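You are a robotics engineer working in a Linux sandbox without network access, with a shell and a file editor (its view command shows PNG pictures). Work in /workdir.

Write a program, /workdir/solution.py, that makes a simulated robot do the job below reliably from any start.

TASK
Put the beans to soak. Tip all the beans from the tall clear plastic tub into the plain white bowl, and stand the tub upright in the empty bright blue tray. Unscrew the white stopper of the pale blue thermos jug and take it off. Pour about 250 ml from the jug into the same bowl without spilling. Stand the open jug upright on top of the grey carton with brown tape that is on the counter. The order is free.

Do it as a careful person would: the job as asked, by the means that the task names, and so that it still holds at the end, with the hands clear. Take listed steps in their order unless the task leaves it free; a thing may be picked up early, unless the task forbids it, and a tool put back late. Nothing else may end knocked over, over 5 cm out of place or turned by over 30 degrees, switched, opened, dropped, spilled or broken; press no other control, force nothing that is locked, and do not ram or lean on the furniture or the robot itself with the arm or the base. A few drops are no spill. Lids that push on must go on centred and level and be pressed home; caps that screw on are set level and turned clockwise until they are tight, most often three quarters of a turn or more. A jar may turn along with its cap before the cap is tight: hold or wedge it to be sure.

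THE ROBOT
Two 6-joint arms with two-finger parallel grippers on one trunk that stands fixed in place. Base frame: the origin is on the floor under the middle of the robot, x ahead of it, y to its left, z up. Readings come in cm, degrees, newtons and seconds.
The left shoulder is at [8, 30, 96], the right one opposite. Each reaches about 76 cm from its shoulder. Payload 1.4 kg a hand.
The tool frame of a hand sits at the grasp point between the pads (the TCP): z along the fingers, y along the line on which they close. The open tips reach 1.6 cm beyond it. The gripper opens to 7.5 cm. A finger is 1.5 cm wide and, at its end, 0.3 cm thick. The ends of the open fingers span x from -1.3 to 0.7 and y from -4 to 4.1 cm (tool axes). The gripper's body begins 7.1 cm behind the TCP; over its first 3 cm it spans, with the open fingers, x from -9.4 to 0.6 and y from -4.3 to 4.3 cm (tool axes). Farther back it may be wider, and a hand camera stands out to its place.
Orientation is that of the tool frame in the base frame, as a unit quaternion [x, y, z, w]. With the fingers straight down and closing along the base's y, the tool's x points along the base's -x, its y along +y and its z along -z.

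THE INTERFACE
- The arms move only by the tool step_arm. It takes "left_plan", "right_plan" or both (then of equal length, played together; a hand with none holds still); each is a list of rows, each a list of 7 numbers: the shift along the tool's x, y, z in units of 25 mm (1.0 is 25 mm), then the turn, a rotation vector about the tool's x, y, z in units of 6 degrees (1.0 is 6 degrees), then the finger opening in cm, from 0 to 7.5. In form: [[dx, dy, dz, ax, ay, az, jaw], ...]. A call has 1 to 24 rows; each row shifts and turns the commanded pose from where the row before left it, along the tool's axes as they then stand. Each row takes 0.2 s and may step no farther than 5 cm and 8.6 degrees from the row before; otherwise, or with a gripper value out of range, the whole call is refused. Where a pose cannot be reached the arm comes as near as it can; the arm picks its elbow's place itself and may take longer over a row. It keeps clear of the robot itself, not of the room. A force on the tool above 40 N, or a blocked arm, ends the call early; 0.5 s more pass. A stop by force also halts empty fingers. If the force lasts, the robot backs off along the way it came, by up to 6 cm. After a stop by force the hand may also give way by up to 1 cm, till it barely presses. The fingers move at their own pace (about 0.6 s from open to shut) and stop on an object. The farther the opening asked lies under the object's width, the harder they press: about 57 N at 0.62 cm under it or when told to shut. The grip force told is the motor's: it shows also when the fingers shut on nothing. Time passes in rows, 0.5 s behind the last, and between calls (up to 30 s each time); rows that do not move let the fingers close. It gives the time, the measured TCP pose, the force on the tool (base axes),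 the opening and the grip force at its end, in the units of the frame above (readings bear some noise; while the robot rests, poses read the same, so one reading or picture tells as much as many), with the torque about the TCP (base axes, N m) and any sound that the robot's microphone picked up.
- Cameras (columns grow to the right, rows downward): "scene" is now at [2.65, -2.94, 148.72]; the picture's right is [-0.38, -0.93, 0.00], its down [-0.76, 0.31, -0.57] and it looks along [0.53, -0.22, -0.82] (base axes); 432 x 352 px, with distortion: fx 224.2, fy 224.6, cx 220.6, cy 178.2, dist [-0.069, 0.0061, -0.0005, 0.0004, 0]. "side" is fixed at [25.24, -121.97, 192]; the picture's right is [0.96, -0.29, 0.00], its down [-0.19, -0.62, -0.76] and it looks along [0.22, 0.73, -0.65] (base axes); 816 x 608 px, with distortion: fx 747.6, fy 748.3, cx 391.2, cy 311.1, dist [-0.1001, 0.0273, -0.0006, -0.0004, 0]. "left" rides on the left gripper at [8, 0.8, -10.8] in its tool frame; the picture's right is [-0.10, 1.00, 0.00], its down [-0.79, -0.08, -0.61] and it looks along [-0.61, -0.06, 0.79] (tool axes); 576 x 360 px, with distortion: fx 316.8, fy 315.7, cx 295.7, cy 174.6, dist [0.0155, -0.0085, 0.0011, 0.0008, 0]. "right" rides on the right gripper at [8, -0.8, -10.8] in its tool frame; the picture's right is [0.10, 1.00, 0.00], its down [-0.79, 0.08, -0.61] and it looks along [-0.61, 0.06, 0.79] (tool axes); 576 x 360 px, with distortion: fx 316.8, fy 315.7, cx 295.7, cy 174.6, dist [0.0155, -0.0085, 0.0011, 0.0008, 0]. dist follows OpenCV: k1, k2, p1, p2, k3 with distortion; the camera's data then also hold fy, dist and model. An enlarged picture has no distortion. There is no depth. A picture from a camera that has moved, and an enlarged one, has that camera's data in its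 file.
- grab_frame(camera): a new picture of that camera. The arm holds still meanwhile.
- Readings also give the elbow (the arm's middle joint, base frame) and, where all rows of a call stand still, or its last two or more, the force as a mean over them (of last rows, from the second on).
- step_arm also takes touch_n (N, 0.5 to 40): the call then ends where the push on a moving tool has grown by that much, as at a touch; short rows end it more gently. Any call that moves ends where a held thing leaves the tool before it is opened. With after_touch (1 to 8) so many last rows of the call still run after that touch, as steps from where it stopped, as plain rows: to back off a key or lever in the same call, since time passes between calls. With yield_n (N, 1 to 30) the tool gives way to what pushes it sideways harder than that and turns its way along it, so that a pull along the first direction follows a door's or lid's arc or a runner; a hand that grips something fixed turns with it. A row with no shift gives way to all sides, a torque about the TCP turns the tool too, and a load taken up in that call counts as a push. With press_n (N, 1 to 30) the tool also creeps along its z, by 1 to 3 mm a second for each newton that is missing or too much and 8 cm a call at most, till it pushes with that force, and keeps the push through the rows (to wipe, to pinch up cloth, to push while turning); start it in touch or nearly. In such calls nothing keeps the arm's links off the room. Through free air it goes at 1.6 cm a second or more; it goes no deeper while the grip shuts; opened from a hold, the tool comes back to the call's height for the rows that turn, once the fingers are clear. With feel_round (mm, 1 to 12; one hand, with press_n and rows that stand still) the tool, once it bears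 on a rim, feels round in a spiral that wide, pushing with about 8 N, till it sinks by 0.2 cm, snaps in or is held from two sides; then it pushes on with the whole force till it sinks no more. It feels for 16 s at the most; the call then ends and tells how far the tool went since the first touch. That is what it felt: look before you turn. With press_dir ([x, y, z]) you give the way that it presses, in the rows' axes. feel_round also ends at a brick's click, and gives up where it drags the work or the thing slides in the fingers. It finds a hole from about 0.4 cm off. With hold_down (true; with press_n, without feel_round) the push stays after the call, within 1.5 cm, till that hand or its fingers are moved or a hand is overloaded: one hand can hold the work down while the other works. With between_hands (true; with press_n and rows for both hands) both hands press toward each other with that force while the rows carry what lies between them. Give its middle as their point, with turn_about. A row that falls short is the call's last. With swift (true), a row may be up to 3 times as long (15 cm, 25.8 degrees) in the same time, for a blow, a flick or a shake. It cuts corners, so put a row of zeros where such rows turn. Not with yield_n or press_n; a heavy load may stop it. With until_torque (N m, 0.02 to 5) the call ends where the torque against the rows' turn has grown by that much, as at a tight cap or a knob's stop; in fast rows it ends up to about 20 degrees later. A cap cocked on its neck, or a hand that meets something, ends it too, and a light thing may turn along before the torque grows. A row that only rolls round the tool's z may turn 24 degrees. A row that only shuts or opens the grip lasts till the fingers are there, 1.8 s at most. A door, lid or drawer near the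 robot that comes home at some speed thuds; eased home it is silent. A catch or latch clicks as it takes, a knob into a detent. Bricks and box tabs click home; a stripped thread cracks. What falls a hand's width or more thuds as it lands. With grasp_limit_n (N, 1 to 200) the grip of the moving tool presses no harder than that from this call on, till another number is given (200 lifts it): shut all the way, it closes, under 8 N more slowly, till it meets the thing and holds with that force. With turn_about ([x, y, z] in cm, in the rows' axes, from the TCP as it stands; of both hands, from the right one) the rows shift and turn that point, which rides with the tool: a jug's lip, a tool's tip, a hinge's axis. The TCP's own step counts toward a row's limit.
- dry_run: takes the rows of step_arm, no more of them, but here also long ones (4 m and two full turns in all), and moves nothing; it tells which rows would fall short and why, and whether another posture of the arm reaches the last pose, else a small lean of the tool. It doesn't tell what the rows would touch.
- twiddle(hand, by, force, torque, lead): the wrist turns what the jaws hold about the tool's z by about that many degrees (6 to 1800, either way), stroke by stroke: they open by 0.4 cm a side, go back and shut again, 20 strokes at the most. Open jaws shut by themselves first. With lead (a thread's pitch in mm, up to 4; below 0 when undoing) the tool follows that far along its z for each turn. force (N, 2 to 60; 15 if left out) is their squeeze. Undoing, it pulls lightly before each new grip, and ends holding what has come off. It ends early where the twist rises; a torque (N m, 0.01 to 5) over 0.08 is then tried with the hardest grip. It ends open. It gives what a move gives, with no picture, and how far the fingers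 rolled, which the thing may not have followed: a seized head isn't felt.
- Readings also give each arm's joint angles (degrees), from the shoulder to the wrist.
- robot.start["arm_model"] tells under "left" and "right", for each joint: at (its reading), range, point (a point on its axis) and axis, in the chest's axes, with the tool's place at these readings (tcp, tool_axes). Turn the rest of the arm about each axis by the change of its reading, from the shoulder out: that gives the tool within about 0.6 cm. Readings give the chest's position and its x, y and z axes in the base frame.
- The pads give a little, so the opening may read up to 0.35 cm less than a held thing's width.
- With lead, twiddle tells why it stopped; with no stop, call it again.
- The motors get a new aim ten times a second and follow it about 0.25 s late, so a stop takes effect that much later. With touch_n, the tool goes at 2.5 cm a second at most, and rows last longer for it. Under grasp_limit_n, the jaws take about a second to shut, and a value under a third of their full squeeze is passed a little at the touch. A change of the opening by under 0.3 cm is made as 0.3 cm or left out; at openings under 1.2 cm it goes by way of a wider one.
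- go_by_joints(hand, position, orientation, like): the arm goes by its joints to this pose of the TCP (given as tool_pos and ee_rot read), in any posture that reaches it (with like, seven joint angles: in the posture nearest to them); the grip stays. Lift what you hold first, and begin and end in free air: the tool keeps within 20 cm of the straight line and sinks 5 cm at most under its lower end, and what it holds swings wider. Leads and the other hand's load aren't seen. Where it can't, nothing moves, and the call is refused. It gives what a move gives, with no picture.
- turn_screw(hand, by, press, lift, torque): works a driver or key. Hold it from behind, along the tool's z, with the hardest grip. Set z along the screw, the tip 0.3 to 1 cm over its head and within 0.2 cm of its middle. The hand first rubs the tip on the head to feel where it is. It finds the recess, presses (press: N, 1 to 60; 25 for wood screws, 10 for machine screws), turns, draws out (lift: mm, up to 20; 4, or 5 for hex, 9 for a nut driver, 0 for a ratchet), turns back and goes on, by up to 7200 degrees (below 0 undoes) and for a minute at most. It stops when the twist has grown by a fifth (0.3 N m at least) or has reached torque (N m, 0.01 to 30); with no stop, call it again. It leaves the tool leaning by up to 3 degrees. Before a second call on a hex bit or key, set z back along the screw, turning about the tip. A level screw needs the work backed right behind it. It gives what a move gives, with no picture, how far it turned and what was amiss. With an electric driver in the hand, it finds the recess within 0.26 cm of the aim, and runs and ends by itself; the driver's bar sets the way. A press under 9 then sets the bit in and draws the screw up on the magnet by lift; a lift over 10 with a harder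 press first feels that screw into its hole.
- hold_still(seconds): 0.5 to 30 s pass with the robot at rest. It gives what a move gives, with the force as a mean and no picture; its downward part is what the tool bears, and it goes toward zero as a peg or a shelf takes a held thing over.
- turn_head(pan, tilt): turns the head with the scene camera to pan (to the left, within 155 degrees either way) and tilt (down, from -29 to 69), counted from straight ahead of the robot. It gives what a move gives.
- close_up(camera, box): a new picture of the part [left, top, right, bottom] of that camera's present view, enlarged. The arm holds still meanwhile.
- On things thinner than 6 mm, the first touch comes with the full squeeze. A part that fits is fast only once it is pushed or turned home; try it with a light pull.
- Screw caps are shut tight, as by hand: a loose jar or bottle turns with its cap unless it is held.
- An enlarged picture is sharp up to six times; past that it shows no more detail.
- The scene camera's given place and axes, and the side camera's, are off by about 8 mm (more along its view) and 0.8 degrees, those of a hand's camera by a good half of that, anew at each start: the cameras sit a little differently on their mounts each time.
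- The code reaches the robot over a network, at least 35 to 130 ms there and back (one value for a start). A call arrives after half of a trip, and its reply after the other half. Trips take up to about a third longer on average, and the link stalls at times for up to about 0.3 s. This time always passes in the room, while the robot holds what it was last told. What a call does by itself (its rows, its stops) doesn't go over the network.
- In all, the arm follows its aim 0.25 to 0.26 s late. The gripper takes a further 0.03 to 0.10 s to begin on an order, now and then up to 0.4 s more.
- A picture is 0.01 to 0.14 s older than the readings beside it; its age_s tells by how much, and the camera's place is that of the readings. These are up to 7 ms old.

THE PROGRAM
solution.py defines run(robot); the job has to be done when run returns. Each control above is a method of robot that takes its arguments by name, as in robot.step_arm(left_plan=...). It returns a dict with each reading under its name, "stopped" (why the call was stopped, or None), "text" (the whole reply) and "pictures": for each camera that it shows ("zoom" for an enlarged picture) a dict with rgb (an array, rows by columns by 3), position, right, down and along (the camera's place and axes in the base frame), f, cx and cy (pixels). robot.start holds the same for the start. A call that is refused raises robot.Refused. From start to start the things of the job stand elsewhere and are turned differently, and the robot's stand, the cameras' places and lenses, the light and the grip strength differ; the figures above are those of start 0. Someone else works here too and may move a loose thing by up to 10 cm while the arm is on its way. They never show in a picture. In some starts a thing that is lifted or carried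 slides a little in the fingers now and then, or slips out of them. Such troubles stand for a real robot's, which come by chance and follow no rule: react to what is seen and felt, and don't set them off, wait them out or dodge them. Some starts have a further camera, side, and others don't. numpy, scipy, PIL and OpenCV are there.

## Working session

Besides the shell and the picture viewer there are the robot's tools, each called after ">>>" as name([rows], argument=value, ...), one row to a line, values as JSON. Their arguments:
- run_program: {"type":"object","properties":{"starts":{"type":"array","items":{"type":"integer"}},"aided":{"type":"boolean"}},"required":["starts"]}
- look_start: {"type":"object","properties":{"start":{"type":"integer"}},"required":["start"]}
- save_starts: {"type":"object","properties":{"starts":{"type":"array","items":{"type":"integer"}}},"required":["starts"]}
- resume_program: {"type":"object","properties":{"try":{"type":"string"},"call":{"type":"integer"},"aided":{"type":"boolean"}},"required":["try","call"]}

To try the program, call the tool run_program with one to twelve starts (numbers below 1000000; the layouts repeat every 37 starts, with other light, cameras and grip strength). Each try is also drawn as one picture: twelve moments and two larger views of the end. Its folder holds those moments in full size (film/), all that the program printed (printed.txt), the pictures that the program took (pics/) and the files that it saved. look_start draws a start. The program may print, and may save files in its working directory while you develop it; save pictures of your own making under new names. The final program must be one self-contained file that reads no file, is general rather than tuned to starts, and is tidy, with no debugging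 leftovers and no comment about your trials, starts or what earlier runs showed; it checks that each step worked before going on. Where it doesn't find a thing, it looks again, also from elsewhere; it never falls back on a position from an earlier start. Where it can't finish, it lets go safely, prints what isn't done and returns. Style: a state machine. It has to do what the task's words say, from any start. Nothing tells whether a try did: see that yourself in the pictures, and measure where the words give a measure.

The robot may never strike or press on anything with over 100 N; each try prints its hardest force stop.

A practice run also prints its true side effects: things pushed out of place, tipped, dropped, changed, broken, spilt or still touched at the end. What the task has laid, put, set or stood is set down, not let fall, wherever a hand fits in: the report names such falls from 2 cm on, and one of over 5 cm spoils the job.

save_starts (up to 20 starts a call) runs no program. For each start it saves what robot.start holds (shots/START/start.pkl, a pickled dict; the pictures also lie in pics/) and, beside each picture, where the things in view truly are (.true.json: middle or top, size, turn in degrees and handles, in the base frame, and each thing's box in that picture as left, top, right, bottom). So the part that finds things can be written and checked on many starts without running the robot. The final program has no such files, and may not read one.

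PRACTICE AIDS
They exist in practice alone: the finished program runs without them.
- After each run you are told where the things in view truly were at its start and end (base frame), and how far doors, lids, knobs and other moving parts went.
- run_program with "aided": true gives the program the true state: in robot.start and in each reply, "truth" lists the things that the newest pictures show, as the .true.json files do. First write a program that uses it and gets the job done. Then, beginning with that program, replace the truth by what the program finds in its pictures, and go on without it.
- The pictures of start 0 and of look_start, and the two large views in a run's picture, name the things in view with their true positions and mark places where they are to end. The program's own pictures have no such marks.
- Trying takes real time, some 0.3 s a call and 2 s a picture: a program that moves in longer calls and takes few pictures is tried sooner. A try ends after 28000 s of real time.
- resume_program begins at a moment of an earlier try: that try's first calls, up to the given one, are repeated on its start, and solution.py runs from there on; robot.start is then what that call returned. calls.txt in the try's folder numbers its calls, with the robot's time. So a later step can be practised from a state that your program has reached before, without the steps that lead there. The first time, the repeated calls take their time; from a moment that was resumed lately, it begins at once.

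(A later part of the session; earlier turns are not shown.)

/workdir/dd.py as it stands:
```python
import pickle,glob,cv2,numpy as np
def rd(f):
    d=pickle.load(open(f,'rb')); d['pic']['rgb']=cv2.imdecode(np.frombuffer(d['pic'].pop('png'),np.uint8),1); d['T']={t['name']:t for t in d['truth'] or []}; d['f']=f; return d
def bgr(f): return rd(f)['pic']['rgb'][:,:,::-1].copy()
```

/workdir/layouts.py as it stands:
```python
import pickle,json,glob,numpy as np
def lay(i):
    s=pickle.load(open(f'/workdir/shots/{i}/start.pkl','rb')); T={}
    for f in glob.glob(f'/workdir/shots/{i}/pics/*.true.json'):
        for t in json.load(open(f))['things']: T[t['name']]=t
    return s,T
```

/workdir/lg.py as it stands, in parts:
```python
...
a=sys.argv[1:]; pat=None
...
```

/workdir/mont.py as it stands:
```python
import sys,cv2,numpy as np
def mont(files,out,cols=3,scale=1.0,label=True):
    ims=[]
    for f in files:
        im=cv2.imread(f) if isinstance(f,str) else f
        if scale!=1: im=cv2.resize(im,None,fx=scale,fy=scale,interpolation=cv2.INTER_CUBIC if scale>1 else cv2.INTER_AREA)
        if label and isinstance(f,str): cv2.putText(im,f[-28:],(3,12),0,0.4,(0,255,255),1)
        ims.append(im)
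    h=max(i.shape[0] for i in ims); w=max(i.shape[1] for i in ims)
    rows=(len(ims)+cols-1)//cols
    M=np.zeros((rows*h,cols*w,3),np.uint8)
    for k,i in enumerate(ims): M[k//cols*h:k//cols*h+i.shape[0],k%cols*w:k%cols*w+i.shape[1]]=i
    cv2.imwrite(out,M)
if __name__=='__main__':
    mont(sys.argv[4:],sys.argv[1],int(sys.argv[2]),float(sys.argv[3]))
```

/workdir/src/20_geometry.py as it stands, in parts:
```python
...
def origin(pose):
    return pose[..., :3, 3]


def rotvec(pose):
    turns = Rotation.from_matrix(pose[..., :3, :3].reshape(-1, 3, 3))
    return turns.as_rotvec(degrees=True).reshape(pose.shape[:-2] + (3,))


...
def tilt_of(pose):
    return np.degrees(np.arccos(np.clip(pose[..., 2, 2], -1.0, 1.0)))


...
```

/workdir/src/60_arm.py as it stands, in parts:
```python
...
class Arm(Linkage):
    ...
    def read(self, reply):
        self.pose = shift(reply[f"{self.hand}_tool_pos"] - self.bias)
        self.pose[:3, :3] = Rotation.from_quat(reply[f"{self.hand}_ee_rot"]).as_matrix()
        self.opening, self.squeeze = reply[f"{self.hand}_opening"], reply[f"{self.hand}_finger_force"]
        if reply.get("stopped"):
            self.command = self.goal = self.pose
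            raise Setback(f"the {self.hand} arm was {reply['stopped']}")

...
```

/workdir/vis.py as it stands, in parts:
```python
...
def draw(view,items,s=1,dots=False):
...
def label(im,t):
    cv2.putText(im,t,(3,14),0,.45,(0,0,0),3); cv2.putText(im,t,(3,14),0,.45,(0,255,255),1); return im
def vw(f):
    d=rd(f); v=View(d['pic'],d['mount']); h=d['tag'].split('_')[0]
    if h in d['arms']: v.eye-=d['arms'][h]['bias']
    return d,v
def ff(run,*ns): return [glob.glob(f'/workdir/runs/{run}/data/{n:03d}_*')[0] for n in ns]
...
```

```bash
cd /workdir; cat src/95_truth* src/96_aided*; cat lg.py vis.py mkexp.py moved.py
```

```text
def things_from(T):
    out = {}
    foot = lambda t: np.array([*t.get('centre', t.get('top'))[:2], COUNTER])
    for name, key in (('bean tub', 'tub'), ('noodle bowl', 'bowl'), ('spare straw carton', 'carton'), ('blue tray', 'tray')):
        if name in T: out[key] = Thing(foot(T[name]), T[name].get('yaw', 0.0))
    if 'thermos jug' in T:
        j = T['thermos jug']; out['jug'] = Thing(foot(j) - 3.0 * heading(j['yaw']), wrap(j['yaw'] + 180.0))
        out['jug'].at[2] = j['centre'][2] - 12.1
    return out


import pickle, traceback, time, os, re
np.set_printoptions(precision=1, suppress=True, linewidth=220)
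LOG = open('log.txt', 'w', buffering=1)
def say(*a): print(*a, file=LOG)
JOB = []; LAST = {'T': {}}; SEEN = {}; KINDS = set()
def tr(r): return {t['name']: t for t in r.get('truth') or []}
TRUE = {'jug': 'thermos jug', 'tub': 'bean tub', 'bowl': 'noodle bowl', 'tray': 'blue tray', 'carton': 'spare straw carton'}
def brief(*names):
    return ' '.join(f"{n.split()[-1]} {t.get('centre', t.get('top'))} y{t.get('yaw', 0):.0f} t{t.get('tilt', 0)}" for n, t in LAST['T'].items() if n in names)
def keep(tag, **extra):
    keep.n = getattr(keep, 'n', 0) + 1
    os.makedirs('data', exist_ok=True)
    r = LAST['pic']; cam, pic = next(iter(r['pictures'].items())); pic = dict(pic); rgb = pic.pop('rgb')
    pic['png'] = cv2.imencode('.png', rgb)[1].tobytes()
    job = JOB[0]
    pickle.dump(dict(tag=tag, pic=pic, truth=r.get('truth'), mount=job.eyes.mounts[LAST['cam']], t=LAST.get('t'), clutter=job.eyes.clutter,
                     arms={a.hand: dict(pose=a.pose, bias=a.bias, opening=a.opening, load=a.load.pose, weight=a.load.weight) for a in job.arms},
                     things={n: (t.at, t.yaw) for n, t in job.things.items()}, **extra), open(f'data/{keep.n:03d}_{tag}.pkl', 'wb'))
    return keep.n
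class Spy:
    def __init__(self, robot): self.robot = robot; self.start = robot.start; self.Refused = robot.Refused; self.n = 0
    def __getattr__(self, name):
        f = getattr(self.robot, name)
        def call(**kw):
            r = f(**kw); self.n += 1; LAST['n'] = self.n
            if 't' in r: LAST['t'] = r['t']
            if name in ('grab_frame', 'close_up'): LAST.update(pic=r, cam=kw['camera'])
            if r.get('truth'): LAST['T'] = tr(r)
            busy = {a.load.name for a in JOB[0].arms} | {a.hold.thing for a in JOB[0].arms if a.hold and a.jaw == 0}
            for n, t in tr(r).items():
                at = np.array(t.get('centre', t.get('top')), float); key = {v: k for k, v in TRUE.items()}.get(n, n)
                if key in busy or 'stopper' in n: SEEN.pop(n, None); continue
                if n in SEEN and length(SEEN[n] - at) > 0.5 and 'centre' in t and 'size' in t: say('     MOVED', self.n, n, SEEN[n], '->', at, 't', t.get('tilt')); SEEN[n] = at
                SEEN.setdefault(n, at)
            if name in ('step_arm', 'go_by_joints', 'hold_still'):
                for l in r.get('text', '').split('\n'):
                    if l.strip() and not re.match(r'(t|left_|right_|chest|head pan|truth|camera|picture|scene|side|left|right)\S*( \S+){0,2}:', l):
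                        k = re.sub(r'[-\d.]+', '', l)[:40]
                        if k not in KINDS or re.search('short|clear|sound|thud|stop|left the|slip|slid', l): say('     NOTE', self.n, name, l[:260])
                        KINDS.add(k)
                notes = [(k, r[k]) for k in r if 'reach' in k or 'sound' in k or 'heard' in k or 'clear' in k or 'micro' in k]
                if notes: say('     NOTE', self.n, name, notes)
            return r
        return call
DEPTH = [0]
def logged(name):
    f = getattr(Arm, name)
    def g(self, *a, **k):
        DEPTH[0] += 1
        try: return f(self, *a, **k)
        finally:
            DEPTH[0] -= 1
            if not DEPTH[0]:
                say(f" [{LAST.get('n')} {LAST.get('t', 0):.0f}] {self.hand[0]} {name} at {origin(self.pose)} err {origin(self.pose) - origin(self.goal)} {np.round(rotvec(self.pose @ inverse(self.goal)))} W {self.load.weight:.1f} op {self.opening} F {self.squeeze:.0f}")
    setattr(Arm, name, g)
for _n in ('hop', 'follow', 'glide', 'travel', 'settle', 'relax', 'set_jaw', 'lift', 'weigh', 'land', 'unfold', 'release'): logged(_n)
_fit = View.fit
def fit(self, model, pose, *a, **k):
    out = _fit(self, model, pose, *a, **k); LAST['fit'] = out; p, m = out
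    name = {jug_outline: 'jug', open_jug_outline: 'jug', held_jug_outline: 'jug', mouth_outline: 'jug', tub_top_outline: 'tub', tub_outline: 'tub', bowl_outline: 'bowl', tray_outline: 'tray', carton_outline: 'carton'}.get(model)
    if name and LAST.get('cam') == 'scene' and not LAST.get('quiet'):
        th = things_from(LAST['T']).get(name); n = keep('zoom_' + name, guess=pose, seen=p, match=m, model=model.__name__)
        say(f'   #{n} inspect {model.__name__[:-8]} m{m:.2f} {origin(p)} y{bearing(p[:3, 0]):.0f} t{tilt_of(p):.1f} guess {origin(p) - origin(pose)} t{tilt_of(pose):.1f} true', f'{th.at} y{th.yaw:.0f} t{LAST["T"][TRUE[name]].get("tilt")}' if th else '')
    return out
View.fit = fit
_standing = Eyes.standing
def standing(self, look, pose, floor=COUNTER):
    out = _standing(self, look, pose, floor); say('   standing', look.outline.__name__[:-8], out.at, round(out.yaw)); return out
Eyes.standing = standing
_sight = Eyes.sight
def sight(self, arm, pose, reach):
    part = arm.hold; name = {top_outline: 'knob', handle_outline: 'handle', tub_outline: 'tub'}[part.outline]
    out = _sight(self, arm, pose, reach)
    p, m = LAST['fit']; n = keep(f'{arm.hand}_{name}', guess=pose, seen=p, match=m)
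    R = spin(Z, -yaw_of(arm.pose))[:3, :3]
    say(f'   #{n} sight {name} m{m:.2f} off {R @ (placed(p, part.middle) - placed(pose, part.middle))} rot {np.round(R @ rotvec(p @ inverse(pose)))} bias {arm.bias}', brief(TRUE[part.thing], 'thermos stopper'))
    return out
Eyes.sight = sight
_glance = Eyes.glance
def glance(self):
    _glance(self); keep('wide')
Eyes.glance = glance
def told(name):
    f = getattr(Eyes, name)
    def g(self, x):
        LAST['quiet'] = True; out = None
        try:
            out = f(self, x); return out
        finally:
            LAST['quiet'] = False; h = JOB[0].holder
            say(f'   #{keep(name, seen=LAST["fit"][0])} {name} {out if not isinstance(out, float) else round(out)} m{LAST["fit"][1]:.2f} tilt {tilt_of(h.goal @ h.load.pose):.1f}/{tilt_of(h.held):.1f}', brief('thermos jug') if name == 'water_in' else '')
    setattr(Eyes, name, g)
for _n in ('is_open', 'water_in', 'beans_in_bowl', 'beans_in_tub'): told(_n)
_rise = Job.stopper_rise
def stopper_rise(self, anchor):
    out = _rise(self, anchor); say(f'   rise {out:.1f} holder {origin(self.holder.pose)} q {np.round(self.turner.solve(self.turner.pose))}', brief('thermos jug', 'thermos stopper')); return out
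Job.stopper_rise = stopper_rise
def state_logged(name):
    f = getattr(Job, name)
    def g(self):
        say('==', name, LAST.get('n'), 't%.0f' % LAST.get('t', 0), 'real %.0f' % (time.time() - T0))
        try: return f(self)
        except Exception as e: say('!! SETBACK', name, repr(e)); raise
    g.__name__ = name; setattr(Job, name, g)
for _n in 'unfold survey review recover let_go turn_jug hold_jug unscrew stow_stopper lift_jug pour_water place_jug take_tub tip_beans check_beans place_tub'.split(): state_logged(_n)
T0 = time.time()
def run(robot):
    job = Job(Spy(robot)); JOB.append(job)
    try: job.run(); say('== end', LAST.get('n'), 't%.0f' % LAST.get('t', 0), job.done)
    except Exception:
        say(traceback.format_exc()); print(traceback.format_exc()[-300:])
import sys,re,glob
# lg.py run [state..] [-g pattern] : compact log of these states
a=sys.argv[1:]; pat=None
if '-g' in a: k=a.index('-g'); pat=a[k+1]; a=a[:k]+a[k+2:]
for run in sorted(glob.glob(f'/workdir/runs/{a[0]}')):
  want=a[1:]; on=not want; print('#####',run[14:])
  for l in open(f'{run}/log.txt'):
    if l.startswith('=='): on=(not want) or l.split()[1] in want
    if on and (not l.startswith('  File') and not l.startswith('    ') and not l.startswith('Traceback') or 'NOTE' in l) and (not pat or re.search(pat,l)):
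        l=re.sub(r'(?<!m)(?<![\d])(\d+\.\d)\d+',r'\1',l); l=re.sub(r'\s+',' ',l).replace('[ ','[').replace(' ]',']'); l=re.sub(r'(\d)\.(?=[ \]])',r'\1',l); l=re.sub(r'-0(?=[ \]])','0',l)
        if l.strip(): print(l.strip()[:220])
import glob,pickle,cv2,numpy as np,time
np.set_printoptions(precision=2,suppress=True,linewidth=200)
src=''.join(open(f).read() for n in (10,20,30,40,50,70,72,74,95) for f in glob.glob(f'/workdir/src/{n}_*.py'))
exec(compile(src,'all','exec'))
from dd import rd
from mont import mont
from layouts import lay
def draw(view,items,s=1,dots=False):
    im=cv2.resize(np.clip(view.rgb,0,255).astype(np.uint8)[:,:,::-1],None,fx=s,fy=s,interpolation=cv2.INTER_CUBIC).copy()
    for pose,model,col in items:
        o=model(carried(inverse(pose),view.eye[None])[0]) if callable(model) else model
        a,b=[(view.pixels(carried(pose,o[:,k]))+.5)*s-.5 for k in (0,1)]
        for p,q in zip(a,b):
            p,q=p+(q-p)*.25,p+(q-p)*.75
            if abs(p).max()<5000: cv2.line(im,tuple(np.round(p*16).astype(int)),tuple(np.round(q*16).astype(int)),col,1,cv2.LINE_AA,4)
    return im
def label(im,t):
    cv2.putText(im,t,(3,14),0,.45,(0,0,0),3); cv2.putText(im,t,(3,14),0,.45,(0,255,255),1); return im
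def vw(f):
    d=rd(f); v=View(d['pic'],d['mount']); h=d['tag'].split('_')[0]
    if h in d['arms']: v.eye-=d['arms'][h]['bias']
    return d,v
def ff(run,*ns): return [glob.glob(f'/workdir/runs/{run}/data/{n:03d}_*')[0] for n in ns]
def world(run,n=None):
    """things and eyes as charted in the survey of that run"""
    fs=sorted(glob.glob(f'/workdir/runs/{run}/data/*wide*'))
    for f in fs:
        d,v=vw(f)
        if d['things']: break
    e=Eyes.__new__(Eyes); e.wide=v; e.face=lambda p:None
    th={n:Thing(*t) for n,t in d['things'].items()}; e.chart(th); return th,e
def room(th,e,*skip): return [s for n,t in th.items() if n not in skip for s in solids_of(n,t)]+e.clutter
"""mkexp.py run picture_no state [extra python]: writes src/97_exp.py, which rebuilds the job's state from that picture's data"""
import sys,glob,pickle,numpy as np
run,n,state=sys.argv[1],int(sys.argv[2]),sys.argv[3]; extra=sys.argv[4] if len(sys.argv)>4 else 'pass'
fs=sorted(glob.glob(f'runs/{run}/data/*')); L=lambda f:pickle.load(open(f,'rb'))
d=L([f for f in fs if int(f.split('/')[-1][:3])==n][0])
mounts={}
for cam,key in(('left','_left_'),('right','_right_'),('scene','_zoom_')):
    g=[f for f in sorted(glob.glob('runs/020_'+run[4:]+'/data/*'))+fs if key in f.split('/')[-1]]
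    if g: mounts[cam]=np.round(L(g[-1])['mount'],5).tolist()
ST=dict(mounts=mounts,clutter=np.round(d['clutter'],2).tolist(),things={k:(np.round(t[0],2).tolist(),round(t[1],1)) for k,t in d['things'].items()},
        arms={h:dict(bias=np.round(a['bias'],2).tolist(),load=np.round(a['load'],5).tolist(),weight=float(a['weight'])) for h,a in d['arms'].items()})
open('src/97_exp.py','w').write(f'''ST={ST!r}
def run(robot):
    spy = Spy(robot)
    robot.start['pictures'] = robot.grab_frame(camera='scene')['pictures']
    r = robot.hold_still(seconds=0.5)
    for k in r:
        if k != 'pictures': robot.start[k] = r[k]
    job = Job(spy); JOB.append(job); job.holder, job.turner = job.arms
    for arm in job.arms:
        a = ST['arms'][arm.hand]; arm.correct(-np.array(a['bias']))
        if a['weight'] > 4:
            arm.jaw = 0.0; arm.hold = BY_HANDLE; arm.load = Load('jug', np.array(a['load']), JUG_POINTS, a['weight'], JUG_CENTRE); arm.source = arm.held
            job.holder = arm; job.errand = 'jug'; job.done['stopper'] = True; arm.goal = shift(0.4 * Z) @ arm.pose
        elif a['weight'] > 0:
            arm.jaw = 0.0; arm.hold = BY_SIDES; arm.load = Load('tub', np.array(a['load']), TUB_POINTS, a['weight'], (0., 0., 3.)); arm.source = arm.held
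            job.tipper = arm; job.errand = 'tub'; job.done.update(stopper=True, water=True, jug=True)
    job.turner = [a for a in job.arms if a is not job.holder][0]
    job.things = {{n: Thing(np.array(t[0]), t[1]) for n, t in ST['things'].items()}}
    job.eyes.clutter = ST['clutter']; job.eyes.mounts.update({{k: np.array(v) for k, v in ST['mounts'].items()}}); job.eyes.glance()
    job.eyes.bare = lambda at, r: at[:, 0] > 34
    {extra}
    job.unfold = job.{state}
    try: job.run(); say('== end', LAST.get('n'), 't%.0f' % LAST.get('t', 0), job.done)
    except Exception:
        say(traceback.format_exc()); print(traceback.format_exc()[-300:])
''')
import sys,re,glob,numpy as np
lim=float(sys.argv[2]) if len(sys.argv)>2 else 2.0
for run in sorted(glob.glob(f'/workdir/runs/{sys.argv[1]}')):
    try: L=open(run+'/log.txt').read().split('\n')
    except: continue
    s=''; prev=''
    for l in L:
        if l.startswith('=='): s=l.split()[1]
        m=re.match(r'\s+MOVED (\d+) (.*?) \[(.*?)\] -> \[(.*?)\]',l)
        if m and 'egg' not in m[2]:
            a,b=[np.array(m[k].split(),float) for k in (3,4)]
            if np.linalg.norm((a-b)[:2])>lim: print(run[14:],s,m[1],m[2],a,b)
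```

```bash
cd /workdir; ls runs | tail -15; python lg.py 030_start91 -g '^==|SETBACK|MOVED|NOTE' | head -70
```

```text
028_start14
029_start14
030_start106
030_start110
030_start80
030_start83
030_start84
030_start86
030_start87
030_start89
030_start90
030_start91
030_start92
030_start93
031_start110
##### 030_start91
== unfold None t0 real 0
NOTE 1 step_arm left joints allow a turn about the tool's z of: [120.0, -120.0]
NOTE 3 step_arm right joints allow a turn about the tool's z of: [120.0, -120.0]
== survey 4 t16 real 32
== turn_jug 28 t32 real 117
== review 85 t96 real 282
== turn_jug 99 t96 real 322
== review 150 t164 real 449
== turn_jug 163 t164 real 483
== review 223 t240 real 778
== turn_jug 237 t240 real 826
== hold_jug 237 t240 real 826
== unscrew 253 t269 real 899
== stow_stopper 388 t443 real 1325
== lift_jug 403 t466 real 1381
== pour_water 415 t474 real 1411
!! SETBACK pour_water Setback('the left hand has no good grip')
== recover 443 t495 real 1481
== let_go 445 t500 real 1491
== review 513 t572 real 1848
== turn_jug 525 t572 real 1915
== hold_jug 525 t572 real 1915
== lift_jug 537 t597 real 2014
== pour_water 551 t607 real 2089
== place_jug 622 t663 real 2875
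== review 678 t718 real 2994
== take_tub 685 t718 real 3013
== tip_beans 708 t743 real 3064
== check_beans 723 t777 real 3220
== tip_beans 727 t787 real 3353
NOTE 739 step_arm right hand out of reach, approached as far as the arm can: row 12 (row 12: joint 4, 5 at its end (1 is at the shoulder); short by 1.5 cm and 10.0 degrees)
NOTE 739 step_arm [('right hand out of reach, approached as far as the arm can', 'row 12 (row 12: joint 4, 5 at its end (1 is at the shoulder); short by 1.5 cm and 10.0 degrees)')]
== check_beans 744 t835 real 3672
NOTE 745 step_arm right hand out of reach, approached as far as the arm can: row 6 (row 6: joint 3, 4 at its end (1 is at the shoulder); short by 0.3 cm and 1.0 degrees)
NOTE 745 step_arm [('right hand out of reach, approached as far as the arm can', 'row 6 (row 6: joint 3, 4 at its end (1 is at the shoulder); short by 0.3 cm and 1.0 degrees)')]
== place_tub 747 t837 real 3726
NOTE 749 step_arm stops so far: 1, the hardest at 40 N
NOTE 749 step_arm stopped in row 10 (right hand): the force on the tool passed its limit at 40 N (the readings are from after the stop); the commanded pose is now the measured one
!! SETBACK place_tub Setback('the right arm was stopped in row 10 (right hand): the force on the tool passed its limit at 40 N (the readings are from after the stop); the commanded pose is now the measured one')
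== recover 749 t841 real 3773
NOTE 750 hold_still stops so far: 1, the hardest at 40 N
NOTE 751 hold_still stops so far: 1, the hardest at 40 N
== place_tub 751 t844 real 3804
NOTE 753 step_arm stops so far: 1, the hardest at 40 N
NOTE 754 step_arm stops so far: 1, the hardest at 40 N
NOTE 755 go_by_joints stops so far: 1, the hardest at 40 N
NOTE 756 go_by_joints stops so far: 1, the hardest at 40 N
NOTE 759 step_arm stops so far: 1, the hardest at 40 N
NOTE 760 step_arm stops so far: 1, the hardest at 40 N
NOTE 761 go_by_joints stops so far: 1, the hardest at 40 N
NOTE 762 go_by_joints stops so far: 1, the hardest at 40 N
NOTE 763 step_arm stops so far: 1, the hardest at 40 N
NOTE 764 step_arm stops so far: 1, the hardest at 40 N
NOTE 765 step_arm stops so far: 1, the hardest at 40 N
NOTE 766 go_by_joints stops so far: 1, the hardest at 40 N
NOTE 767 go_by_joints stops so far: 1, the hardest at 40 N
NOTE 768 go_by_joints stops so far: 1, the hardest at 40 N
NOTE 769 step_arm stops so far: 1, the hardest at 40 N
NOTE 770 step_arm stops so far: 1, the hardest at 40 N
NOTE 771 step_arm stops so far: 1, the hardest at 40 N
NOTE 772 step_arm stops so far: 1, the hardest at 40 N
NOTE 773 go_by_joints stops so far: 1, the hardest at 40 N
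!! SETBACK place_tub Setback('the bowl is not where it was')
== recover 774 t877 real 3951
NOTE 775 hold_still stops so far: 1, the hardest at 40 N
NOTE 776 hold_still stops so far: 1, the hardest at 40 N
== let_go 776 t880 real 3955
== review 776 t880 real 3955
== end 777 t880 {'stopper': np.True_, 'water': True, 'jug': True, 'beans': True, 'tub': True}
```

```bash
cd /workdir; python lg.py 030_start91 take_tub tip_beans check_beans| head -90
```

```text
##### 030_start91
== take_tub 685 t718 real 3013
#222 inspect tub m0.95 [45.2 -44.5 84.9] y132 t0.2 guess [0.1 -0.1 -0.1] t0.0 true [45 -43.6 85] y33 t0
#223 inspect tub m0.51 [48.9 -47.7 81.4] y136 t2.3 guess [-3.7 2.8 -3.6] t0.0 true [45 -43.6 85] y33 t0
standing tub [45.1 -44.4 85] 132
[689 728] r travel at [38.2 -39 94.8] err [0.4 0.2 0.3] [0 0 0] W 0.0 op 7.4 F 0
#224 inspect tub m0.26 [45.3 -45.5 85.3] y131 t2.4 guess [0.2 -1.1 0.3] t0.0 true [45 -43.6 85] y33 t0
#226 inspect tub m0.29 [47.4 -40 81.6] y136 t1.4 guess [0.8 5.9 -3.4] t0.0 true [45 -43.6 85] y33 t0
#227 inspect tub m0.20 [42.1 -51.2 82.7] y131 t1.9 guess [-1.5 2.2 -2.3] t0.0 true [45 -43.6 85] y33 t0
#228 inspect tub m0.35 [38.8 -41.5 85.8] y124 t1.0 guess [1.2 1.5 0.8] t0.0 true [45 -43.6 85] y33 t0
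[695 731] r settle at [37.5 -39.3 94.2] err [-0.2 -0.1 -0.3] [0 0 0] W 0.0 op 7.4 F 0
#229 sight tub m0.53 off [0.1 0.6 0.6] rot [1 -1 2] bias [0 0 0] tub [45.0, -43.6, 90.5] y33 t0 stopper [36.0, -6.6, 87.3] y-80 t0
[697 733] r glide at [40 -41.2 91.5] err [-0.6 0 -0.5] [0 1 -1] W 0.0 op 7.4 F 0
[698 734] r settle at [40.5 -41.3 92.1] err [-0.1 -0.1 0.1] [0 0 0] W 0.0 op 7.4 F 0
#230 sight tub m0.61 off [0 0 0] rot [1 -1 -2] bias [0.4 0.4 0.6] tub [45.0, -43.6, 90.5] y33 t0 stopper [36.0, -6.6, 87.3] y-80 t0
[700 736] r glide at [45 -44.4 92] err [-0.2 0 0] [1 0 0] W 0.0 op 7.4 F 0
[700 736] r settle at [45 -44.4 92] err [-0.2 0 0] [1 0 0] W 0.0 op 7.4 F 0
#231 sight tub m0.51 off [-0.2 -0.1 -0.1] rot [1 -1 1] bias [0.4 0.4 0.7] tub [45.0, -43.6, 90.5] y33 t0 stopper [36.0, -6.6, 87.3] y-80 t0
[702 738] r set_jaw at [45.3 -44.5 92.2] err [-0.1 -0.1 0] [0 0 0] W 0.0 op 7.3 F 17
[703 739] r relax at [45.3 -44.4 92.2] err [0 0 0] [0 0 0] W 0.0 op 7.3 F 17
[708 743] r lift at [45.2 -44.1 96.5] err [-0.1 0.1 -0.7] [0 1 0] W 1.5 op 7.3 F 17
== tip_beans 708 t743 real 3064
#232 sight tub m0.52 off [-0.2 0.1 -0.1] rot [1 -2 1] bias [0.1 0.1 0.6] tub [44.9, -43.6, 94.7] y33 t1 stopper [36.0, -6.6, 87.3] y-80 t0
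[710 749] r travel at [50.6 -18.4 105.1] err [-0.1 0 0.2] [0 0 0] W 1.5 op 7.3 F 16
#233 sight tub m0.54 off [0.3 0.2 0] rot [0 0 0] bias [0.1 0.1 0.6] tub [50.2, -17.1, 104.2] y13 t33 stopper [36.0, -6.6, 87.3] y-80 t0
#234 inspect bowl m0.67 [51.4 -24.9 85] y158 t1.2 guess [0.2 0 0] t0.0 true [51.3 -24.3 85] y90 t0
#236 inspect bowl m0.66 [51.5 -25.1 84.9] y157 t1.2 guess [0.3 -0.1 -0.1] t0.0 true [51.3 -24.3 85] y90 t0
#237 inspect bowl m0.30 [61.9 -41.4 84.4] y149 t0.1 guess [-1.3 -3 -0.6] t0.0 true [51.3 -24.3 85] y90 t0
#238 inspect bowl m0.25 [47.2 -33.6 85.9] y138 t2.6 guess [0.5 4.8 0.9] t0.0 true [51.3 -24.3 85] y90 t0
[717 753] r glide at [50.5 -18.3 102.7] err [0.1 0 -0.6] [-1 1 0] W 1.5 op 7.3 F 16
[718 754] r settle at [50.3 -18.3 103.3] err [0 0 0] [0 0 0] W 1.5 op 7.3 F 17
[721 768] r follow at [50.6 -23.2 104.7] err [-0.3 0.1 0.7] [-1 -2 0] W 1.5 op 7.2 F 18
[722 773] r follow at [50.4 -23.1 105.4] err [-0.5 0.2 1.3] [0 -2 1] W 1.5 op 7.2 F 16
[723 777] r follow at [50.4 -16.9 104.6] err [0.1 1.4 1.3] [4 -3 1] W 0.3 op 7.2 F 17
== check_beans 723 t777 real 3220
[725 787] r travel at [28.2 -0.4 109.3] err [-0.2 -0.2 0.1] [1 0 0] W 0.3 op 7.1 F 17
#239 sight tub m0.37 off [0.6 0.2 1.5] rot [-2 -10 2] bias [0.1 0.1 0.6] tub [29.8, 1.9, 108.7] y143 t50 stopper [36.0, -6.6, 87.3] y-80 t0
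#240 beans_in_tub True m0.68 tilt 120.0/120.3
== tip_beans 727 t787 real 3353
#241 sight tub m0.37 off [0 0 0] rot [0 -1 0] bias [0.1 0.1 0.6] tub [29.8, 1.9, 108.7] y143 t50 stopper [36.0, -6.6, 87.3] y-80 t0
[730 796] r travel at [51.2 -32.7 105] err [-0.2 0.1 0.6] [0 -1 0] W 0.3 op 7.1 F 18
#242 sight tub m0.53 off [1.4 0.1 -1.2] rot [3 -8 3] bias [0.1 0.1 0.6] tub [52.2, -31.7, 103.1] y144 t19 stopper [36.0, -6.6, 87.3] y-80 t0
#243 inspect bowl m0.17 [51.4 -26 85.6] y155 t0.2 guess [0.2 -1 0.6] t0.0 true [49.5 -28.7 85] y104 t49
#245 inspect bowl m0.28 [44.9 -32.1 86.2] y147 t0.4 guess [-1.8 0.3 1.2] t0.0 true [49.5 -28.7 85] y104 t49
#246 inspect bowl m0.29 [51.1 -41.2 87.7] y145 t2.4 guess [-1.6 -2.8 2.7] t0.0 true [49.5 -28.7 85] y104 t49
[736 799] r glide at [51 -33.7 104.3] err [-0.1 0.1 0] [0 0 0] W 0.3 op 7.1 F 17
[736 799] r settle at [51 -33.7 104.3] err [-0.1 0.1 0] [0 0 0] W 0.3 op 7.1 F 17
NOTE 739 step_arm right hand out of reach, approached as far as the arm can: row 12 (row 12: joint 4, 5 at its end (1 is at the shoulder); short by 1.5 cm and 10.0 degrees)
NOTE 739 step_arm [('right hand out of reach, approached as far as the arm can', 'row 12 (row 12: joint 4, 5 at its end (1 is at the shoulder); short by 1.5 cm and 10.0 degrees)')]
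[739 813] r follow at [51.1 -25.4 105.2] err [1.1 -0.1 -0.7] [2 6 -1] W 0.3 op 7.1 F 17
[742 828] r follow at [51.2 -25.2 105.3] err [1.1 0.2 -0.6] [3 6 0] W 0.3 op 7.0 F 18
[744 835] r follow at [45.3 -35.6 92.8] err [-5.7 -1.8 -11.5] [31 -50 -3] W 0.3 op 7.0 F 18
== check_beans 744 t835 real 3672
NOTE 745 step_arm right hand out of reach, approached as far as the arm can: row 6 (row 6: joint 3, 4 at its end (1 is at the shoulder); short by 0.3 cm and 1.0 degrees)
NOTE 745 step_arm [('right hand out of reach, approached as far as the arm can', 'row 6 (row 6: joint 3, 4 at its end (1 is at the shoulder); short by 0.3 cm and 1.0 degrees)')]
[745 837] r travel at [38.2 -34.2 91.1] err [4.4 -15 -23.6] [-4 -8 14] W 0.3 op 7.0 F 18
#247 sight tub m0.55 off [1 0.2 0.2] rot [3 -2 -2] bias [0.1 0.1 0.6] tub [41.0, -32.6, 91.7] y108 t64 stopper [36.0, -6.6, 87.3] y-80 t0
#248 beans_in_tub False m0.56 tilt 120.0/120.3
```

```bash
cd /workdir; cat > /tmp/a.py <<'E'
exec(open('vis.py').read())
run='030_start91'
ims=[]
for f in ff(run,233,234,239,240,241,242,243,244):
    d,v=vw(f); T={t['name']:t for t in d['truth'] or []}
    b=T.get('noodle bowl',{}); print(f.split('/')[-1], b.get('centre'),b.get('tilt'), origin(d['arms']['right']['pose']))
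    im=draw(v,[(d['seen'],tub_outline,(0,0,255))] if 'right_tub' in f else [],1)
    im=cv2.resize(im,(480,int(480*im.shape[0]/im.shape[1])))
    ims.append(label(cv2.copyMakeBorder(im,0,max(0,400-im.shape[0]),0,0,0)[:400],f.split('/')[-1]))
cv2.imwrite('/tmp/o.png',np.vstack([np.hstack(ims[:4]),np.hstack(ims[4:])]))
E
python /tmp/a.py; ls runs/030_start91; sed -n 720,748p runs/030_start91/calls.txt
```

```text
233_right_tub.pkl [51.3, -24.3, 89.2] 0 [ 50.55 -18.44 105.07]
234_zoom_bowl.pkl [51.3, -24.3, 89.2] 0 [ 50.55 -18.44 105.07]
239_right_tub.pkl [49.5, -28.7, 90.4] 49 [ 28.2   -0.4  109.31]
240_beans_in_tub.pkl [49.5, -28.7, 90.4] 49 [ 28.2   -0.4  109.31]
241_right_tub.pkl [49.5, -28.7, 90.4] 49 [ 28.2   -0.4  109.31]
242_right_tub.pkl [49.5, -28.7, 90.4] 49 [ 51.23 -32.69 104.96]
243_zoom_bowl.pkl [49.5, -28.7, 90.4] 49 [ 51.23 -32.69 104.96]
244_wide.pkl [49.5, -28.7, 90.4] 49 [ 51.23 -32.69 104.96]
calls.txt
data
film
film.png
log.txt
pics
printed.txt
solution.py
720 764.6 s step_arm
721 767.7 s step_arm
722 772.6 s step_arm
723 777.2 s step_arm
724 782.8 s step_arm
725 787.0 s step_arm
726 787.2 s grab_frame
727 787.7 s close_up
728 788.1 s grab_frame
729 794.2 s step_arm
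730 795.6 s step_arm
731 795.8 s grab_frame
732 796.3 s close_up
733 796.8 s grab_frame
734 797.0 s close_up
735 797.4 s close_up
736 798.9 s step_arm
737 804.4 s step_arm
738 809.8 s step_arm
739 812.9 s step_arm
740 818.4 s step_arm
741 824.3 s step_arm
742 828.0 s step_arm
743 833.4 s step_arm
744 834.9 s step_arm
745 836.9 s step_arm
746 837.0 s grab_frame
747 837.5 s close_up
748 837.9 s close_up
```

View /tmp/o.png

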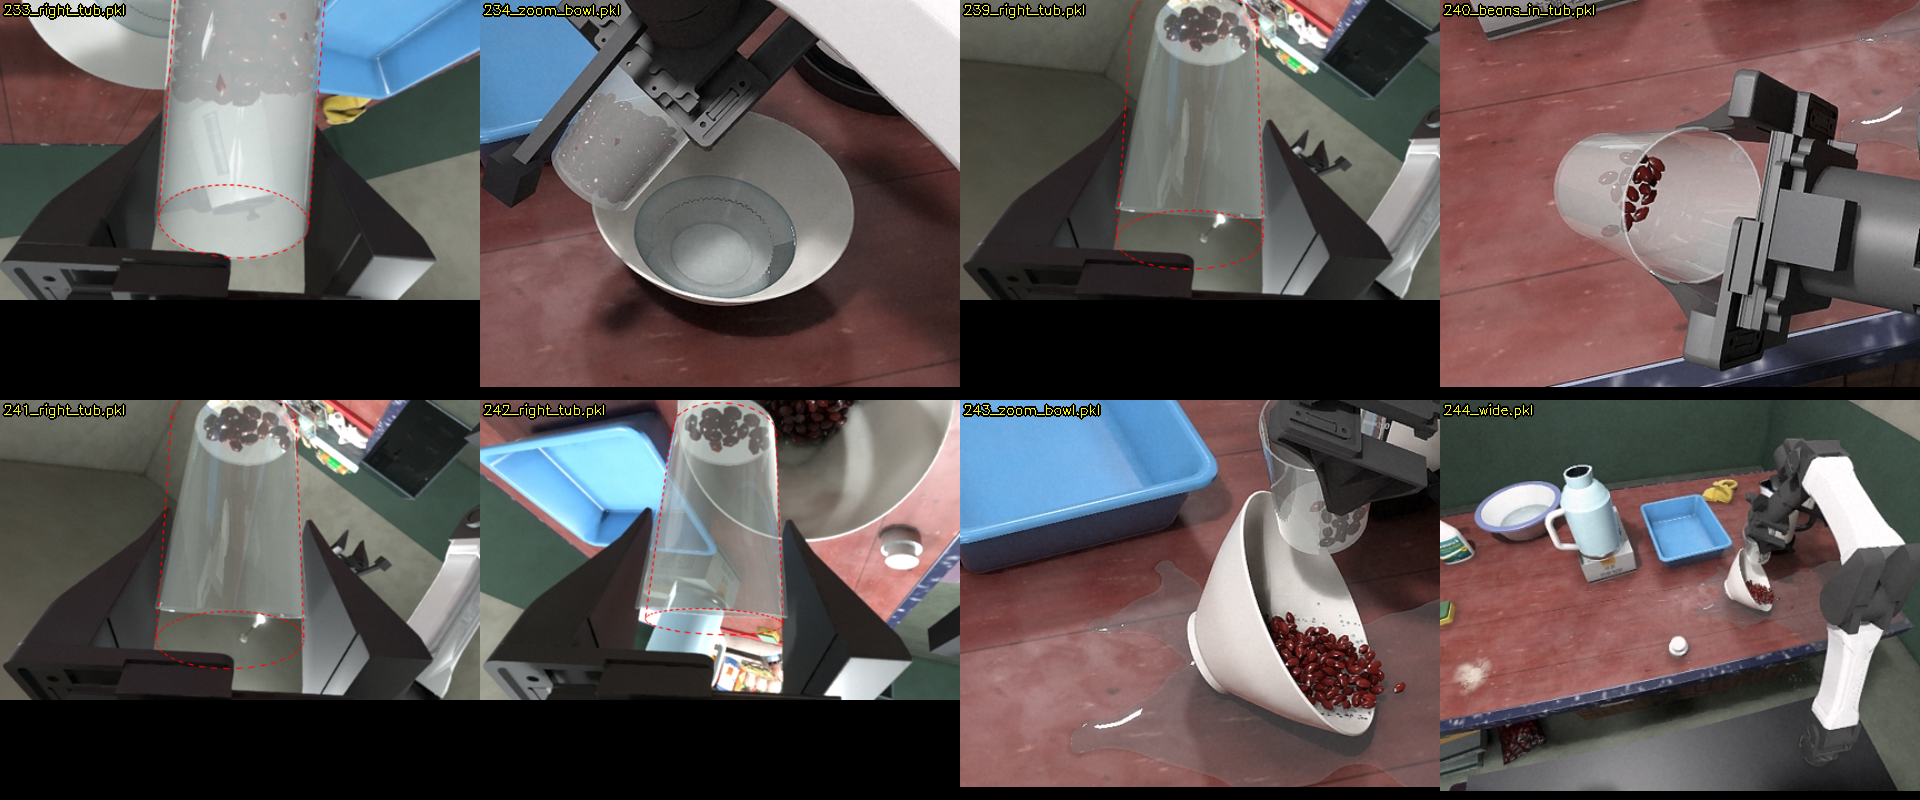

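```bash
cd /workdir; ls runs/030_start91/film; cat runs/030_start91/printed.txt; python lg.py 030_start91 pour_water let_go | head -70; python - <<'E'
exec(open('vis.py').read())
for f in ff('030_start91',232,233,239,242,247):
    d,v=vw(f); a=d['arms']['right']; T={t['name']:t for t in d['truth']}
    print(f[-20:], 'load', origin(a['load']), rotvec(a['load']), 'tool z', a['pose'][:3,2], 'tilt guess',tilt_of(d['guess']), 'seen',tilt_of(d['seen']), T['bean tub'])
E
```

```text
00_0s.png
01_29s.png
02_81s.png
03_120s.png
04_180s.png
05_255s.png
06_394s.png
07_467s.png
08_572s.png
09_663s.png
10_794s.png
11_880s.png
pour_water: the left hand has no good grip
The bowl holds 246 ml.
place_tub: the right arm was stopped in row 10 (right hand): the force on the tool passed its limit at 40 N (the readings are from after the stop); the commanded pose is now the measured one
place_tub: the bowl is not where it was
##### 030_start91
== pour_water 415 t474 real 1411
#124 inspect held_jug m0.83 [50.9 9.9 87.1] y-136 t1.8 guess [1.8 0.3 -0.5] t1.8 true [50.6 10.3 87] y-134 t1
#125 inspect bowl m0.96 [51.3 -24.9 85.1] y157 t1.0 guess [0.1 0 0.1] t0.0 true [51.3 -24.3 85] y90 t0
[430 488] l travel at [61.4 -3.6 118.7] err [-0.7 0.4 2.4] [-2 -2 0] W 12.7 op 1.5 F 60
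[432 490] l settle at [62.1 -4.1 116.6] err [0 0 0.3] [0 0 0] W 12.7 op 1.5 F 60
#126 inspect held_jug m0.55 [62.8 -4 99.9] y-111 t58.4 guess [0.7 -2.1 -1.6] t59.9 true [56.6 -13.6 97.8] y-115 t59
#127 inspect bowl m0.93 [51.4 -24.9 85.1] y156 t1.1 guess [0.2 0 0.1] t0.0 true [51.3 -24.3 85] y90 t0
#128 inspect bowl m0.81 [51.4 -25 85] y156 t0.0 guess [0.2 0 0] t0.0 true [51.3 -24.3 85] y90 t0
#129 water_in 0 m0.82 tilt 58.5/58.4 jug [57.9, -10.9, 109.9] y65 t59
[437 492] l follow at [62.6 -5.2 110.3] err [0.8 -0.5 -3.4] [3 3 0] W 12.7 op 1.5 F 60
#130 water_in 0 m0.70 tilt 67.0/68.1 jug [57.7, -9.2, 103.8] y51 t69
[439 494] l follow at [62 -6.1 112] err [0.7 -0.2 -1.4] [1 1 0] W 12.7 op 1.5 F 60
#131 water_in 0 m0.69 tilt 74.0/74.4 jug [57.7, -9.3, 105.0] y53 t75
[441 495] l follow at [61.1 -7 113] err [0.4 0 -0.8] [1 1 0] W 12.7 op 1.5 F 60
#132 inspect held_jug m0.42 [62 0.2 99.9] y-123 t80.5 guess [-1 0.3 0.7] t80.3 true [55.1 -11.8 93.5] y-132 t81
#133 inspect held_jug m0.26 [69.3 -6.3 102.1] y-89 t78.7 guess [1.1 0.4 1.5] t79.3 true [55.1 -11.8 93.5] y-132 t81
#134 inspect held_jug m0.40 [62.2 0 100] y-134 t80.3 guess [0.3 -0.6 -0.2] t80.5 true [55.1 -11.8 93.5] y-132 t81
#135 inspect held_jug m0.46 [69.9 -16.9 103.4] y-112 t75.1 guess [1.5 -2.8 0.2] t81.1 true [55.1 -11.8 93.5] y-132 t81
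#136 inspect held_jug m0.39 [62.3 0 99.9] y-57 t80.5 guess [-4.4 2.5 -0.5] t79.6 true [55.1 -11.8 93.5] y-132 t81
#137 inspect held_jug m0.29 [64.7 -1.6 100.9] y-125 t77.4 guess [-0.6 0.3 1] t79.2 true [55.1 -11.8 93.5] y-132 t81
!! SETBACK pour_water Setback('the left hand has no good grip')
== let_go 445 t500 real 1491
#138 inspect held_jug m0.50 [68.9 -16.9 102] y-118 t68.8 guess [-1 0.1 -1.4] t75.1 true [55.1 -11.8 93.5] y-132 t81
#139 inspect held_jug m0.30 [67.2 -5.7 104] y-140 t84.5 guess [2.2 -1.8 3.1] t79.2 true [55.1 -11.8 93.5] y-132 t81
#140 inspect held_jug m0.28 [70.8 -6.2 101.1] y-87 t79.3 guess [0.6 0.5 0] t79.3 true [55.1 -11.8 93.5] y-132 t81
#141 inspect held_jug m0.49 [70.3 -17.1 103.1] y-113 t75.4 guess [2.9 -2.7 -1] t81.1 true [55.1 -11.8 93.5] y-132 t81
#142 inspect held_jug m0.32 [70.3 -11.5 104.8] y-109 t77.9 guess [2.9 -1.7 2.9] t80.0 true [55.1 -11.8 93.5] y-132 t81
#143 inspect held_jug m0.39 [60.8 0.7 101.9] y174 t82.2 guess [-0.3 1.4 0.1] t79.6 true [55.1 -11.8 93.5] y-132 t81
[466 521] l travel at [48.9 16.3 93.6] err [1.2 -0.1 1.6] [-1 -3 0] W 12.7 op 1.5 F 60
[471 525] l weigh at [48.8 16.4 93.2] err [1.1 -0.1 1.2] [-1 -2 0] W 5.0 op 1.5 F 60
#144 inspect held_jug m0.32 [46.9 -2.5 97.9] y-139 t79.1 guess [-3.4 -4 0.2] t72.9 true [37.9 8.9 85] y-123 t0
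#145 inspect held_jug m0.74 [37.9 8.3 83.8] y-139 t1.4 guess [-2.7 -0.4 3.5] t12.1 true [37.9 8.9 85] y-123 t0
#146 inspect held_jug m0.71 [37.5 8.4 84.3] y-145 t1.3 guess [1.3 -3.4 2.4] t12.9 true [37.9 8.9 85] y-123 t0
#147 inspect held_jug m0.31 [38.2 17.1 80.2] y-84 t56.4 guess [0 1.4 1] t62.9 true [37.9 8.9 85] y-123 t0
#148 inspect held_jug m0.26 [36.2 18.1 82.8] y-114 t75.1 guess [0.1 4.2 -1.6] t75.4 true [37.9 8.9 85] y-123 t0
#149 inspect held_jug m0.79 [38.3 8.4 84.4] y-121 t1.4 guess [-2.7 0.7 3.6] t0.7 true [37.9 8.9 85] y-123 t0
[486 542] l travel at [56.5 18.5 94.9] err [-0.4 1 -2.8] [3 4 1] W 5.0 op 1.5 F 60
[491 546] l weigh at [57 17.8 96.3] err [0.1 0.3 -1.4] [-1 2 1] W 15.0 op 1.5 F 60
[505 558] l land at [56.7 17.6 94.1] err [0 0 0] [0 0 0] W 0.0 op 1.5 F 60
[506 559] l set_jaw at [56.7 17.6 94.1] err [0 0 0] [0 0 0] W 0.0 op 1.5 F 9
#150 inspect held_jug m0.76 [48.9 8.3 85] y-134 t0.9 guess [0.2 -0.4 0.5] t1.9 true [49.3 9 85] y-112 t0
[508 561] l relax at [56.8 17.4 94.5] err [0 0 0] [0 0 0] W 0.0 op 1.5 F 9
[509 563] l release at [56.8 17.5 94.5] err [0 0.1 0] [0 0 0] W 0.0 op 5.0 F 0
[510 564] l glide at [53 19.4 94] err [0.2 -0.1 -0.5] [0 1 0] W 0.0 op 5.0 F 0
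[511 566] l glide at [49.2 21.6 95.7] err [0.4 0 0.2] [0 0 0] W 0.0 op 5.0 F 0
[512 571] l travel at [14.8 61.8 111.4] err [-0.2 -0.2 -0.6] [-1 0 0] W 0.0 op 5.0 F 0
[513 572] l hop at [15 62.1 111.5] err [0 0.1 -0.5] [-1 0 0] W 0.0 op 5.0 F 0
== pour_water 551 t607 real 2089
#173 inspect held_jug m0.73 [47.6 8.9 87.6] y-115 t9.2 guess [-1.1 0.5 -0.8] t0.2 true [49.9 8.8 87.5] y-110 t9
#174 inspect bowl m0.96 [51.3 -24.9 85.1] y157 t1.1 guess [0.1 0 0.1] t0.0 true [51.3 -24.3 85] y90 t0
[568 622] l travel at [61.7 -4.7 116.3] err [-0.5 0.1 0.1] [0 1 0] W 10.8 op 1.4 F 60
[569 623] l settle at [62.2 -4.8 116] err [-0.1 0.1 -0.3] [0 1 0] W 10.8 op 1.4 F 60
#175 inspect held_jug m0.56 [63.4 -2.3 100.9] y-104 t61.4 guess [1.8 -0.6 0] t59.9 true [57.8 -12.6 97.7] y-108 t62
#176 inspect bowl m0.96 [51.4 -24.9 85.1] y154 t1.1 guess [0.2 0 0.1] t0.0 true [51.3 -24.3 85] y90 t0
#177 inspect bowl m0.83 [51.4 -25 85] y156 t0.0 guess [0.2 0 0] t0.0 true [51.3 -24.3 85] y90 t0
#178 water_in 0 m0.84 tilt 61.5/61.4 jug [58.7, -9.7, 109.8] y72 t62
[574 626] l follow at [62.2 -5.3 114.4] err [0.1 0.5 1.2] [0 -1 1] W 10.8 op 1.4 F 60
#179 water_in 0 m0.83 tilt 67.0/67.1 jug [58.5, -8.7, 108.0] y64 t67
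[576 627] l follow at [61.7 -6.6 113.3] err [0.1 0.3 0.6] [0 0 0] W 10.8 op 1.4 F 60
#180 water_in 0 m0.82 tilt 74.0/74.2 jug [58.1, -9.2, 106.1] y58 t74
[578 629] l follow at [61.2 -7.7 112.8] err [0.1 0.2 -0.3] [1 1 0] W 10.8 op 1.4 F 60
#181 inspect held_jug m0.47 [61.5 0.7 101.4] y-117 t80.8 guess [-1.3 0.8 1.8] t79.7 true [56.1 -12 93.6] y-127 t80
#182 inspect held_jug m0.30 [66.7 -16.6 104.2] y-99 t83.3 guess [-0.3 -0.3 1] t80.9 true [56.1 -12 93.6] y-127 t80
#183 inspect held_jug m0.27 [65.6 -12.1 101.6] y-76 t90.5 guess [-2.5 -3.1 1.2] t78.4 true [56.1 -12 93.6] y-127 t80
#184 inspect held_jug m0.42 [70.8 -17.9 101.1] y-109 t69.7 guess [-0.6 -3.9 -1] t79.4 true [56.1 -12 93.6] y-127 t80
#185 inspect held_jug m0.33 [63.6 -18.9 105.5] y-120 t77.6 guess [-1.1 1.1 -1.2] t82.8 true [56.1 -12 93.6] y-127 t80
#186 inspect held_jug m0.45 [61.6 0.7 101.5] y-139 t81.1 guess [0.2 0.4 1.6] t80.0 true [56.1 -12 93.6] y-127 t80
#187 water_in 0 m0.75 tilt 80.7/80.8 jug [57.9, -9.6, 105.7] y53 t80
[582 634] l follow at [60.8 -8.4 113.5] err [0.1 0.3 -0.2] [1 1 0] W 10.8 op 1.4 F 60
ta/232_right_tub.pkl load [ 6.63 -0.27  2.69] [  -0.96 -113.04   -1.44] tool z [ 0.75 -0.52 -0.4 ] tilt guess 0.7322100352731461 seen 1.2388069351910593 {'name': 'bean tub', 'centre': [44.9, -43.6, 94.7], 'size': [7.6, 7.4, 11.0], 'yaw': 33.0, 'tilt': 1, 'foot_top_z': [89.2, 100.3]}
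ta/233_right_tub.pkl load [ 6.77 -0.07  2.75] [  -1.23 -114.66    0.26] tool z [ 0.49 -0.36 -0.79] tilt guess 34.89516143474268 seen 34.54423502864678 {'name': 'bean tub', 'centre': [50.2, -17.1, 104.2], 'size': [7.6, 7.4, 11.0], 'yaw': 13.0, 'tilt': 33, 'foot_top_z': [97.3, 111.0]}
ta/239_right_tub.pkl load [6.54 0.1  2.96] [  -1.07 -114.9    -0.24] tool z [ 0.49  0.86 -0.16] tilt guess 31.897367918711904 seen 39.08521778658934 {'name': 'bean tub', 'centre': [29.8, 1.9, 108.7], 'size': [7.6, 7.4, 11.0], 'yaw': 143.0, 'tilt': 50, 'foot_top_z': [101.4, 116.0]}
ta/242_right_tub.pkl load [ 4.52 -0.67  4.18] [  -0.82 -125.19   -4.5 ] tool z [ 0.35  0.32 -0.88] tilt guess 34.876227394054 seen 26.908160034298692 {'name': 'bean tub', 'centre': [52.2, -31.7, 103.1], 'size': [7.6, 7.4, 11.0], 'yaw': 144.0, 'tilt': 19, 'foot_top_z': [96.3, 109.9]}
ta/247_right_tub.pkl load [ 3.28 -0.06  6.42] [  -1.51 -133.28   -1.14] tool z [ 0.9   0.42 -0.07] tilt guess 56.02804655423337 seen 55.35827895783065 {'name': 'bean tub', 'centre': [41.0, -32.6, 91.7], 'size': [7.6, 7.4, 11.0], 'yaw': 108.0, 'tilt': 64, 'foot_top_z': [84.6, 98.8]}
```

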